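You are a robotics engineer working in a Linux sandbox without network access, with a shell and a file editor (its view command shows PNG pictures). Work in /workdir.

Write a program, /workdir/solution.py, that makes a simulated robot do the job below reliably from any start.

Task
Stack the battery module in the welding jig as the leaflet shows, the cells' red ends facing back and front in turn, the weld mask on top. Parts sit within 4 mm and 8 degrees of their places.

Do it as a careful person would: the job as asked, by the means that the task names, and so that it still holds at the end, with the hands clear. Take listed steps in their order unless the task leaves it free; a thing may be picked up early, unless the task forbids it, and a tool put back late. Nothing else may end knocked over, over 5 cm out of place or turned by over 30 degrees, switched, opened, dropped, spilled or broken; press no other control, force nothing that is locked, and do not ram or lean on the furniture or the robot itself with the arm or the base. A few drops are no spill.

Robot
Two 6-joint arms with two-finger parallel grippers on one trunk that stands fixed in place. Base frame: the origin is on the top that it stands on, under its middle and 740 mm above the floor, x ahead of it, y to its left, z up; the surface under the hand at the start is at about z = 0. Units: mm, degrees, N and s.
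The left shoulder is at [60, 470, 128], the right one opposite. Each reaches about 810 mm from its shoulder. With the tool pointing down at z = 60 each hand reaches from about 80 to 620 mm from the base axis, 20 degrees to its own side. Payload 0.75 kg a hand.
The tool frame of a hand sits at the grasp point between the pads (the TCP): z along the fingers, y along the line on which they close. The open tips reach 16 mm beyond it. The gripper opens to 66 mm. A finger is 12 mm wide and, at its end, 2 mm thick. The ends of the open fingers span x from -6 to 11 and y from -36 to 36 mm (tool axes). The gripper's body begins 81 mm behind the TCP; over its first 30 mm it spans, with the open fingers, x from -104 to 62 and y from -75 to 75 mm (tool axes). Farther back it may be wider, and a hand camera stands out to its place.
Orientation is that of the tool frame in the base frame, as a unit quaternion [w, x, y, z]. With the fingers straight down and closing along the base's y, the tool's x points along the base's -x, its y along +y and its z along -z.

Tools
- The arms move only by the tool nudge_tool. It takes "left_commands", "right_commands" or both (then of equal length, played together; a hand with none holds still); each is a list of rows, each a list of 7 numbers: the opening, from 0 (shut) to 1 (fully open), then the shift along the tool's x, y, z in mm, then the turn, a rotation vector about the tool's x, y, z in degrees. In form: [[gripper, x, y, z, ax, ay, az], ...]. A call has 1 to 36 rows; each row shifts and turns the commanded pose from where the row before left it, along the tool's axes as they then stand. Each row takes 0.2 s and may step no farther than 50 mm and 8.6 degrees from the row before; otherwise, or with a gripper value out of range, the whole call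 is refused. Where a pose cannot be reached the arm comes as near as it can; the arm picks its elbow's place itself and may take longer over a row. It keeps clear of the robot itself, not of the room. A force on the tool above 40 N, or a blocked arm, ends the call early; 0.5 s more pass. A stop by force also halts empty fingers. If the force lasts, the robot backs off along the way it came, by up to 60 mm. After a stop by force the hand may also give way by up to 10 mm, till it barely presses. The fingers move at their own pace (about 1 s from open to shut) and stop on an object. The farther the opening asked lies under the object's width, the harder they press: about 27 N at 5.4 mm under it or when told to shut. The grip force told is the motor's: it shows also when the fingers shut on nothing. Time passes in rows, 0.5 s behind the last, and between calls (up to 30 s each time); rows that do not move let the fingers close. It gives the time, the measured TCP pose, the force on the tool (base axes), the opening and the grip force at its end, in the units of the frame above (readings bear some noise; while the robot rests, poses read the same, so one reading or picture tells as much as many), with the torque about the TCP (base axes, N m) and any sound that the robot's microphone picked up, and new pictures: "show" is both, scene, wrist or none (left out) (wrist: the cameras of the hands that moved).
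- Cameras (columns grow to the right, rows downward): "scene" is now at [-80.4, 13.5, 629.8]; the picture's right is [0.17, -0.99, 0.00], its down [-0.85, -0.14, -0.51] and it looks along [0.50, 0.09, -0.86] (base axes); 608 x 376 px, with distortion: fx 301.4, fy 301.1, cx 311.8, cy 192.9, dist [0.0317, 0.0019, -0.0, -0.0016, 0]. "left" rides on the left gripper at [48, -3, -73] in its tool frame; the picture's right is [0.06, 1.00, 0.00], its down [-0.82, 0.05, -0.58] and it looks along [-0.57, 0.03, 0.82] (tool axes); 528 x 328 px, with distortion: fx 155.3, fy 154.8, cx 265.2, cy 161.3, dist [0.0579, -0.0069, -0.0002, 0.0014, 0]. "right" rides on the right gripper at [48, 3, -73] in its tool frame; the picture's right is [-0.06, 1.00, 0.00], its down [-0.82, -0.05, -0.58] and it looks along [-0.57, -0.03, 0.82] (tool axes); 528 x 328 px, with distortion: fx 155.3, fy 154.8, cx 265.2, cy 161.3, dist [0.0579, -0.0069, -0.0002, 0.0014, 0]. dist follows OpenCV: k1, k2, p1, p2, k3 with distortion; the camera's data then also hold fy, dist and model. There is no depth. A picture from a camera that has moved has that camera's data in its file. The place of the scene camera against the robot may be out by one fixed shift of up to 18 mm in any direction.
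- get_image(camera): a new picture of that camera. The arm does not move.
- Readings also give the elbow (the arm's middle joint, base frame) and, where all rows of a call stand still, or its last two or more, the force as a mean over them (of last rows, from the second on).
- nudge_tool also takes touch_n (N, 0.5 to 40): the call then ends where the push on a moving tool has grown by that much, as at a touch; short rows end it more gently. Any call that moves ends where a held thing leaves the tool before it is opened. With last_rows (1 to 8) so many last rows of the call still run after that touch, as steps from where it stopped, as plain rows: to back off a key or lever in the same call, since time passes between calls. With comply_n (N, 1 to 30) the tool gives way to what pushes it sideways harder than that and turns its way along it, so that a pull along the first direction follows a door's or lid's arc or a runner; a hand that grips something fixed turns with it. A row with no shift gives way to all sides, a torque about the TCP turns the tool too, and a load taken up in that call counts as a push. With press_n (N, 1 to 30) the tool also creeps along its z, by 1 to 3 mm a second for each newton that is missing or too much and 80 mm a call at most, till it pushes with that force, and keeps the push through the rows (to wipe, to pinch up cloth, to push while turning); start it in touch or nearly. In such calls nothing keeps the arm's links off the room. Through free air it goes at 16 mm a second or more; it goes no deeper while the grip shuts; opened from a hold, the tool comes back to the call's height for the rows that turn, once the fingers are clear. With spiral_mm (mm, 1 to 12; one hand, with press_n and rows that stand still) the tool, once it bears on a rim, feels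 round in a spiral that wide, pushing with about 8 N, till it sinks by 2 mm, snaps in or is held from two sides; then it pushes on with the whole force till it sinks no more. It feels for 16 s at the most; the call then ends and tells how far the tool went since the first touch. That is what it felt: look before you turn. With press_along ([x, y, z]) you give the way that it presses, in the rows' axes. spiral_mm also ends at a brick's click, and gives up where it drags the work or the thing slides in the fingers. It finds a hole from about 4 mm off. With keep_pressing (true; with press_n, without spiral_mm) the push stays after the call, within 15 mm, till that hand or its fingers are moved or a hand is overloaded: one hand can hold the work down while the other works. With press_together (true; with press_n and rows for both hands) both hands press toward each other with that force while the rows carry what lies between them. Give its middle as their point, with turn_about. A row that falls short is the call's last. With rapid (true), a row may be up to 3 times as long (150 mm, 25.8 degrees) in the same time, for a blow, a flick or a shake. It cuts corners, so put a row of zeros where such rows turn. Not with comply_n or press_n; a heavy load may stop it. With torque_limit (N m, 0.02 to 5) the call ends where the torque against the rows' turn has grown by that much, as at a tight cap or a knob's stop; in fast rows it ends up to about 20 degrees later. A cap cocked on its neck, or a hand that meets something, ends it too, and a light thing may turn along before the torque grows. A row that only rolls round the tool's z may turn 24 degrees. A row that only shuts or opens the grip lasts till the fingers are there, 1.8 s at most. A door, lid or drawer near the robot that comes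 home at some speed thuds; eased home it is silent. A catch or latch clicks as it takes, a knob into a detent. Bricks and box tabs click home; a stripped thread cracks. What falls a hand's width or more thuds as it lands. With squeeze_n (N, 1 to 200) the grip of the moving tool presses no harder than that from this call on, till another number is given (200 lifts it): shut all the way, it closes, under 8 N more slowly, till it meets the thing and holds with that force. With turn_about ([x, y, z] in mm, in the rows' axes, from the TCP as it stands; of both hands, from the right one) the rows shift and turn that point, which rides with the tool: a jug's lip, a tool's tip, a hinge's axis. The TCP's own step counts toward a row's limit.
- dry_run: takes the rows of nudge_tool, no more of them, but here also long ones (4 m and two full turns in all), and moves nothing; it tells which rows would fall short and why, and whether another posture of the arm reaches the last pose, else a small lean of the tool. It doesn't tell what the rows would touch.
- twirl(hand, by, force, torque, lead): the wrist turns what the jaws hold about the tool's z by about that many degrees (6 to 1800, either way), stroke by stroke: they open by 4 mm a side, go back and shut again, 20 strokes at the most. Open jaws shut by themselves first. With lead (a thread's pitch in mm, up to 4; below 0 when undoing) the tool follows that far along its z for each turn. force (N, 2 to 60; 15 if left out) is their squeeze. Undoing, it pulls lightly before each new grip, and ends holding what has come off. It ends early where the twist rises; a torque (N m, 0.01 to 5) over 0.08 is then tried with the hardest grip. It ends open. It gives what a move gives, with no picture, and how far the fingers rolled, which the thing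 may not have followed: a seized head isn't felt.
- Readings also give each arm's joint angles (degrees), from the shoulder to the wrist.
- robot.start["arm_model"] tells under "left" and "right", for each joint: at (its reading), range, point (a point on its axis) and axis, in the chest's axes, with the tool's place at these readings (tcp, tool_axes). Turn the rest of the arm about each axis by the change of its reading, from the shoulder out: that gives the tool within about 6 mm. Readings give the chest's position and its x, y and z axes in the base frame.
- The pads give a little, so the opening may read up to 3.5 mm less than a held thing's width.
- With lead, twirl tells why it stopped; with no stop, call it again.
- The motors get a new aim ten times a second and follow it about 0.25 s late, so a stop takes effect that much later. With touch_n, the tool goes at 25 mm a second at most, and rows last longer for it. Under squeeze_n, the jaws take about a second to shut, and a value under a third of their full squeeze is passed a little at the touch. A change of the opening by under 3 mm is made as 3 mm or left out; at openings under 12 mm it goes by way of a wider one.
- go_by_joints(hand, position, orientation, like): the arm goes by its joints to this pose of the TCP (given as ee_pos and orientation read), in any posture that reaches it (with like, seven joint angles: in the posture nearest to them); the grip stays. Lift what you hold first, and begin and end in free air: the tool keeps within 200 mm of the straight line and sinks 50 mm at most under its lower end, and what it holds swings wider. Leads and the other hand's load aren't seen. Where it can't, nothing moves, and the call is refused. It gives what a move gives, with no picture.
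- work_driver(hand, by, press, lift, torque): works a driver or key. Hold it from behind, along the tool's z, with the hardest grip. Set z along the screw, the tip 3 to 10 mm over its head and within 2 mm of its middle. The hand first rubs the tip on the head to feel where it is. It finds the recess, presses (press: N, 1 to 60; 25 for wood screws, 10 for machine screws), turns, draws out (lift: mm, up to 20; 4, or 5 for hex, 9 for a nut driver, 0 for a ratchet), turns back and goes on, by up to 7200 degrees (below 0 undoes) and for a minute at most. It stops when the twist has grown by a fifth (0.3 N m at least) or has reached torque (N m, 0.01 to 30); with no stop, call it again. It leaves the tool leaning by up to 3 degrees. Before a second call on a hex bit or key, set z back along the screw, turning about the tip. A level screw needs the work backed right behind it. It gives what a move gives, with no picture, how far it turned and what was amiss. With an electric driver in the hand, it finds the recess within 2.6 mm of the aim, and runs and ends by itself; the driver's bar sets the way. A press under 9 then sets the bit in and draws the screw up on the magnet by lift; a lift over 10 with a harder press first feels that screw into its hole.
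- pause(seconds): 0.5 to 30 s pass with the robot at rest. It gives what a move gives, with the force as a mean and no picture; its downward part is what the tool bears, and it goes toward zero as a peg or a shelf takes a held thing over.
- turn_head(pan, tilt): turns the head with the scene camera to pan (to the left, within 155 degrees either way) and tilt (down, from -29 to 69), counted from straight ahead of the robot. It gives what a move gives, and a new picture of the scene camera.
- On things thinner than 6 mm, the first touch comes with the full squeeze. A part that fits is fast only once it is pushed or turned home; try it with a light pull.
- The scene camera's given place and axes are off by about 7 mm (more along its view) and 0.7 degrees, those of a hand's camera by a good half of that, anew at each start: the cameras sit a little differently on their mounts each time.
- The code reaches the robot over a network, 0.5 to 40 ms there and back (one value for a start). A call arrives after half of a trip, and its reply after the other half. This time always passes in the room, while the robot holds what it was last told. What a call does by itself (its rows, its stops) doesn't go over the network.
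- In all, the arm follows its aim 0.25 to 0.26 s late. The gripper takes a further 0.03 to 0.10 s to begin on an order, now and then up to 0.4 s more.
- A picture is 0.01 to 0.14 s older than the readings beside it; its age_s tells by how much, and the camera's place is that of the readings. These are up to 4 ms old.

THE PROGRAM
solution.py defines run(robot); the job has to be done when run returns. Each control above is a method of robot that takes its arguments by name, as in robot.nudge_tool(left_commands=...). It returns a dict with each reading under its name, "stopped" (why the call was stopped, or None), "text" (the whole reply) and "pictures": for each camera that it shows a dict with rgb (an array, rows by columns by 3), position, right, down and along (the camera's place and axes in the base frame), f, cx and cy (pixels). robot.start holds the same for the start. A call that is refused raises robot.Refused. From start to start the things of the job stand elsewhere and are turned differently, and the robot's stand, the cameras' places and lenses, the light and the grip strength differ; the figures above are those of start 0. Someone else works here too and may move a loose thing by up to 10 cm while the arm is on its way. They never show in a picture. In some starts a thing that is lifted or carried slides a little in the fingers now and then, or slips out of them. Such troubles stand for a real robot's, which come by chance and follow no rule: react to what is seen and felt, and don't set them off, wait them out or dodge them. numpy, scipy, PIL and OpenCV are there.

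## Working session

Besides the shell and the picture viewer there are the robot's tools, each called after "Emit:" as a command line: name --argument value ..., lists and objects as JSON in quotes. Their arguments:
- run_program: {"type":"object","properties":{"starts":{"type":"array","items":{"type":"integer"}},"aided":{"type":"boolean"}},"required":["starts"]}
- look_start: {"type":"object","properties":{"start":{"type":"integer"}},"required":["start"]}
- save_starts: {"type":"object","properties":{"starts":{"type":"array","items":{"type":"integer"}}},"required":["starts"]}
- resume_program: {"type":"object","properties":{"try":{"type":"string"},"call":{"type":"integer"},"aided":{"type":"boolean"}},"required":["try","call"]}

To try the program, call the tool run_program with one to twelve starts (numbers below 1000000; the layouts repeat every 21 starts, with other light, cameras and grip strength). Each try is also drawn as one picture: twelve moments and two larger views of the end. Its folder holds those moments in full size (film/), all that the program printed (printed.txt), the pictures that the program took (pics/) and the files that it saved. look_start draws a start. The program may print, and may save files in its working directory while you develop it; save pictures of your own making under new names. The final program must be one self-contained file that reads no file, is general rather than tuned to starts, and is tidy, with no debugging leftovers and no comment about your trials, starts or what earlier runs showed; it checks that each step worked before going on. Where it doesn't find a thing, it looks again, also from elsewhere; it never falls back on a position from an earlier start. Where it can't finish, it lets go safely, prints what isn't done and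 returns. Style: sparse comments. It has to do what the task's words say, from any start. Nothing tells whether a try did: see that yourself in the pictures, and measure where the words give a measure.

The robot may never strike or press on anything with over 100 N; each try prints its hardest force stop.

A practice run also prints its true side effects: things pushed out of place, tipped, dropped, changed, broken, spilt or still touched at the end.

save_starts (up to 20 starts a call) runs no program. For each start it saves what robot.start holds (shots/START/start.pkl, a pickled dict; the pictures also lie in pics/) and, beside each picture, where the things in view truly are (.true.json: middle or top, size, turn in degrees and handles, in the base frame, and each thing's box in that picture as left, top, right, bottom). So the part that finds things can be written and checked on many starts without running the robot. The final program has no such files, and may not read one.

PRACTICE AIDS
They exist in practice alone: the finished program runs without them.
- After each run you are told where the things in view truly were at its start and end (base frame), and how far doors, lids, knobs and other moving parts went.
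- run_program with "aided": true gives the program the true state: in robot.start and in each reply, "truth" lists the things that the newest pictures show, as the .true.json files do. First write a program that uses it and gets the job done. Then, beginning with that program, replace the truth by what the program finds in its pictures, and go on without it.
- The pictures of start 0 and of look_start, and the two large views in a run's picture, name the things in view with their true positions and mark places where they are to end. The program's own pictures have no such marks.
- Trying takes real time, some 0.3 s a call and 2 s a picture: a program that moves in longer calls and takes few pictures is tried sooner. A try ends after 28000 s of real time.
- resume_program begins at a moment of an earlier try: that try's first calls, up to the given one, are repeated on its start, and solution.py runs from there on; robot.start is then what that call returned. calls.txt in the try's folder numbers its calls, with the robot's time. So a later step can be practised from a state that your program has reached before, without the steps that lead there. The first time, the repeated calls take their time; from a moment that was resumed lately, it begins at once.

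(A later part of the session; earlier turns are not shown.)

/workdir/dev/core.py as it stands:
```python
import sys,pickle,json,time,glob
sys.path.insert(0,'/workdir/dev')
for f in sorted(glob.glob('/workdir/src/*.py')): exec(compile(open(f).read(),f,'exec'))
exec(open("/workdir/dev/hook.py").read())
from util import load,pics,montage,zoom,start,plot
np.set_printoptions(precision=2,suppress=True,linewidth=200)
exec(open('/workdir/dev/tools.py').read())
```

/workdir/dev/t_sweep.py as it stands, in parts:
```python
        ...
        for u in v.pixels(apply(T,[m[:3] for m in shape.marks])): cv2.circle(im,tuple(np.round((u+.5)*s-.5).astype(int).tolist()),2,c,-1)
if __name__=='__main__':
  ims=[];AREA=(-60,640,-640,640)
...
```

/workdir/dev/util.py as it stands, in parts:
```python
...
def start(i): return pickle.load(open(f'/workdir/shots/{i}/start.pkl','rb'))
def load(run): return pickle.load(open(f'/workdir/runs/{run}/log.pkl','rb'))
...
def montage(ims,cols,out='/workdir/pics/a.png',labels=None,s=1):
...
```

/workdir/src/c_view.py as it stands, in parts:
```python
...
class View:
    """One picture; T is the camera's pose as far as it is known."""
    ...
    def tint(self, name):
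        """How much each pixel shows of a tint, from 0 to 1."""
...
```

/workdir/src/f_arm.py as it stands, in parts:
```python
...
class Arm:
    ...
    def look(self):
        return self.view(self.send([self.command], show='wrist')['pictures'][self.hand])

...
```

```bash
cd /workdir && awk '$1>=40 && $1<=59' runs/014_start2/notes.txt | grep -v try | cut -c1-150; cat > /tmp/v.py <<'EOF'
import sys; sys.path.insert(0,'/workdir/dev')
from core import *
EOF
cat >> dev/tools.py <<'EOF'
def showfits(run,ids,s=2,crop=None,cols=2):
    L=load(run);ims=[];lab=[]
    for i in ids:
        f=L['fits'][i];fn=glob.glob(f"/workdir/runs/{run}/pics/{f['call']:03d}_{f['cam']}.png") or glob.glob(f"/workdir/runs/{run}/pics/*{f['call']}_{f['cam']}.png")
        im=cv2.resize(cv2.imread(fn[0])[:,:,::-1],None,fx=s,fy=s,interpolation=cv2.INTER_CUBIC)
        if 'uv' in f:
            for u,r in zip(f['uv'],f['offset']):
                c=(255,0,0) if np.isnan(r) else (0,220,0) if abs(r)<.5 else (255,0,255)
                cv2.circle(im,tuple(np.round((u+.5)*s-.5).astype(int).tolist()),1,c,-1)
        if crop: im=im[int(crop[1]*s):int((crop[1]+crop[3])*s),int(crop[0]*s):int((crop[0]+crop[2])*s)]
        ims.append(im);lab.append(f"{i} call {f['call']} {f['kind']} {f['score']:.2f}")
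    montage(ims,min(cols,len(ims)),labels=lab)
EOF
cat > dev/sf.py <<'EOF'
from core import *
a=sys.argv[1:];k=dict(x.split('=') for x in a if '=' in x)
showfits(a[0],[int(x) for x in a[1:] if '=' not in x],**{n:eval(v) for n,v in k.items()})
EOF
```

```text
40   fit 26 jig  0.58 417 [-0.1  0.   0.1  0.1  0.  -0.1] chi 0.69
40   fit 27 plate  0.67 30 [ 0.1  0.  -0.  -0.   0.1  0.1] chi 0.28
40 placed plate [ 0.1  0.  -0.  -0.   0.1  0.1]
40 no checkpoint PicklingError("Can't pickle <class '<run_path>.Job'>: import of module '<run_pat
40 carry plate right 3.39 [ 0.  32.3 12.   0.   0.   0. ]
42   fit 28 rack  0.66 126 [ 0.1 -0.6  0.6 -0.1 -0.2  0.1] chi 1.33
42   fit 29 plate  0.74 59 [ 0.2 -0.1  0.1  0.2  0.2  0.3] chi 0.47
44   fit 30 rack  0.67 111 [ 0.3 -0.   0.2  0.  -0.2 -0. ] chi 1.04
44   fit 31 plate  0.70 85 [ 0.  -0.3  0.1 -0.3  0.  -0.2] chi 1.15
46 grip miss [ 0.5  0.1  0.6 -0.   0.3  0. ]
47 width 1.60
49   fit 32 plate held 0.69 65 [-0.4 -0.3  0.4 -0.1  0.5 -0. ] chi 0.76
51   fit 33 jig  0.60 522 [-0.6  0.1  0.3 -0.   0.2  0. ] chi 0.90
51   fit 34 plate held 0.57 75 [ 0.  -0.1 -0.1 -0.1  0.1 -0.1] chi 0.93
53   fit 35 jig  0.62 518 [ 0.  -0.2  0.1 -0.   0.  -0. ] chi 0.49
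53   fit 36 plate held 0.57 75 [ 0.  -0.  -0.1 -0.1  0.1 -0. ] chi 0.62
54 start [-0.1  0.5 -0.   0.2  0.3 -0. ] 59.97
55 spiral 0 dt 20.50 h 6.00 [ 0.3 -0.4  0.  -0.6 -0.2  1.1] None [0.2, 3.2, 9.3] | []
56   fit 37 jig  0.55 335 [-0.2  0.5  0.7  0.2  0.1  0. ] chi 2.07
56   fit 38 plate held 0.34 59 [-0.  -0.1  0.  -0.1 -0.1  0.1] chi 1.06
57 spiral 1 dt 16.70 h 5.35 [-1.   1.   0.   1.3  0.5  2.6] None [0.0, -14.6, 8.1] | []
58   fit 39 jig  0.55 339 [ 0.  -0.1  0.2  0.1 -0.  -0. ] chi 0.96
58   fit 40 plate held 0.05 59 [-0.  -0.1  0.   0.1  0.   0. ] chi 0.94
59 spiral 2 dt 16.70 h 5.19 [ 0.  -0.1 -0.  -0.7  0.3  3. ] None [0.9, 10.3, 0.9] | []
```

```bash
cd /workdir && ls shots/0 shots/0/pics && python -c "
import json;d=json.load(open('shots/0/pics/000_scene.true.json'));print(str(d)[:700])" ; cat > dev/t_links.py <<'EOF'
from core import *
def truth(i):
    d=json.load(open(f'/workdir/shots/{i}/pics/000_scene.true.json'))
    return d if isinstance(d,list) else d.get('things',d)
if __name__=='__main__':
  ims=[]
  for i in map(int,sys.argv[1:]):
    v=View(start(i)['pictures']['scene']);b=v.tint('busy')
    ims+=[np.clip(v.rgb,0,255).astype('uint8'),np.repeat((b*255).astype('uint8')[:,:,None],3,2)]
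  montage(ims,2)
EOF
cd dev && python t_links.py 1 4 13
```

```text
shots/0:
pics
start.pkl

shots/0/pics:
000_left.json
000_left.png
000_left.true.json
000_right.json
000_right.png
000_right.true.json
000_scene.json
000_scene.png
000_scene.true.json
{'time_s': 0.0, 'things': [{'name': 'small battery cell', 'centre': [363.0, 453.0, 65.0], 'size': [28.0, 56.0, 120.0], 'yaw': -88.0, 'tilt': 0, 'foot_top_z': [5.0, 124.0], 'box': [135, 100, 170, 147]}, {'name': 'small battery cell', 'centre': [365.0, 391.0, 65.0], 'size': [28.0, 56.0, 120.0], 'yaw': -88.0, 'tilt': 0, 'foot_top_z': [5.0, 124.0], 'box': [162, 104, 195, 151]}, {'name': 'small battery cell', 'centre': [368.0, 329.0, 65.0], 'size': [28.0, 56.0, 120.0], 'yaw': -88.0, 'tilt': 0, 'foot_top_z': [5.0, 124.0], 'box': [190, 106, 220, 153]}, {'name': 'small battery cell', 'centre': [467.0, 457.0, 65.0], 'size': [28.0, 56.0, 120.0], 'yaw': -88.0, 'tilt': 0, 'foot_top_z': [5.0, 124.0], 'bo
```

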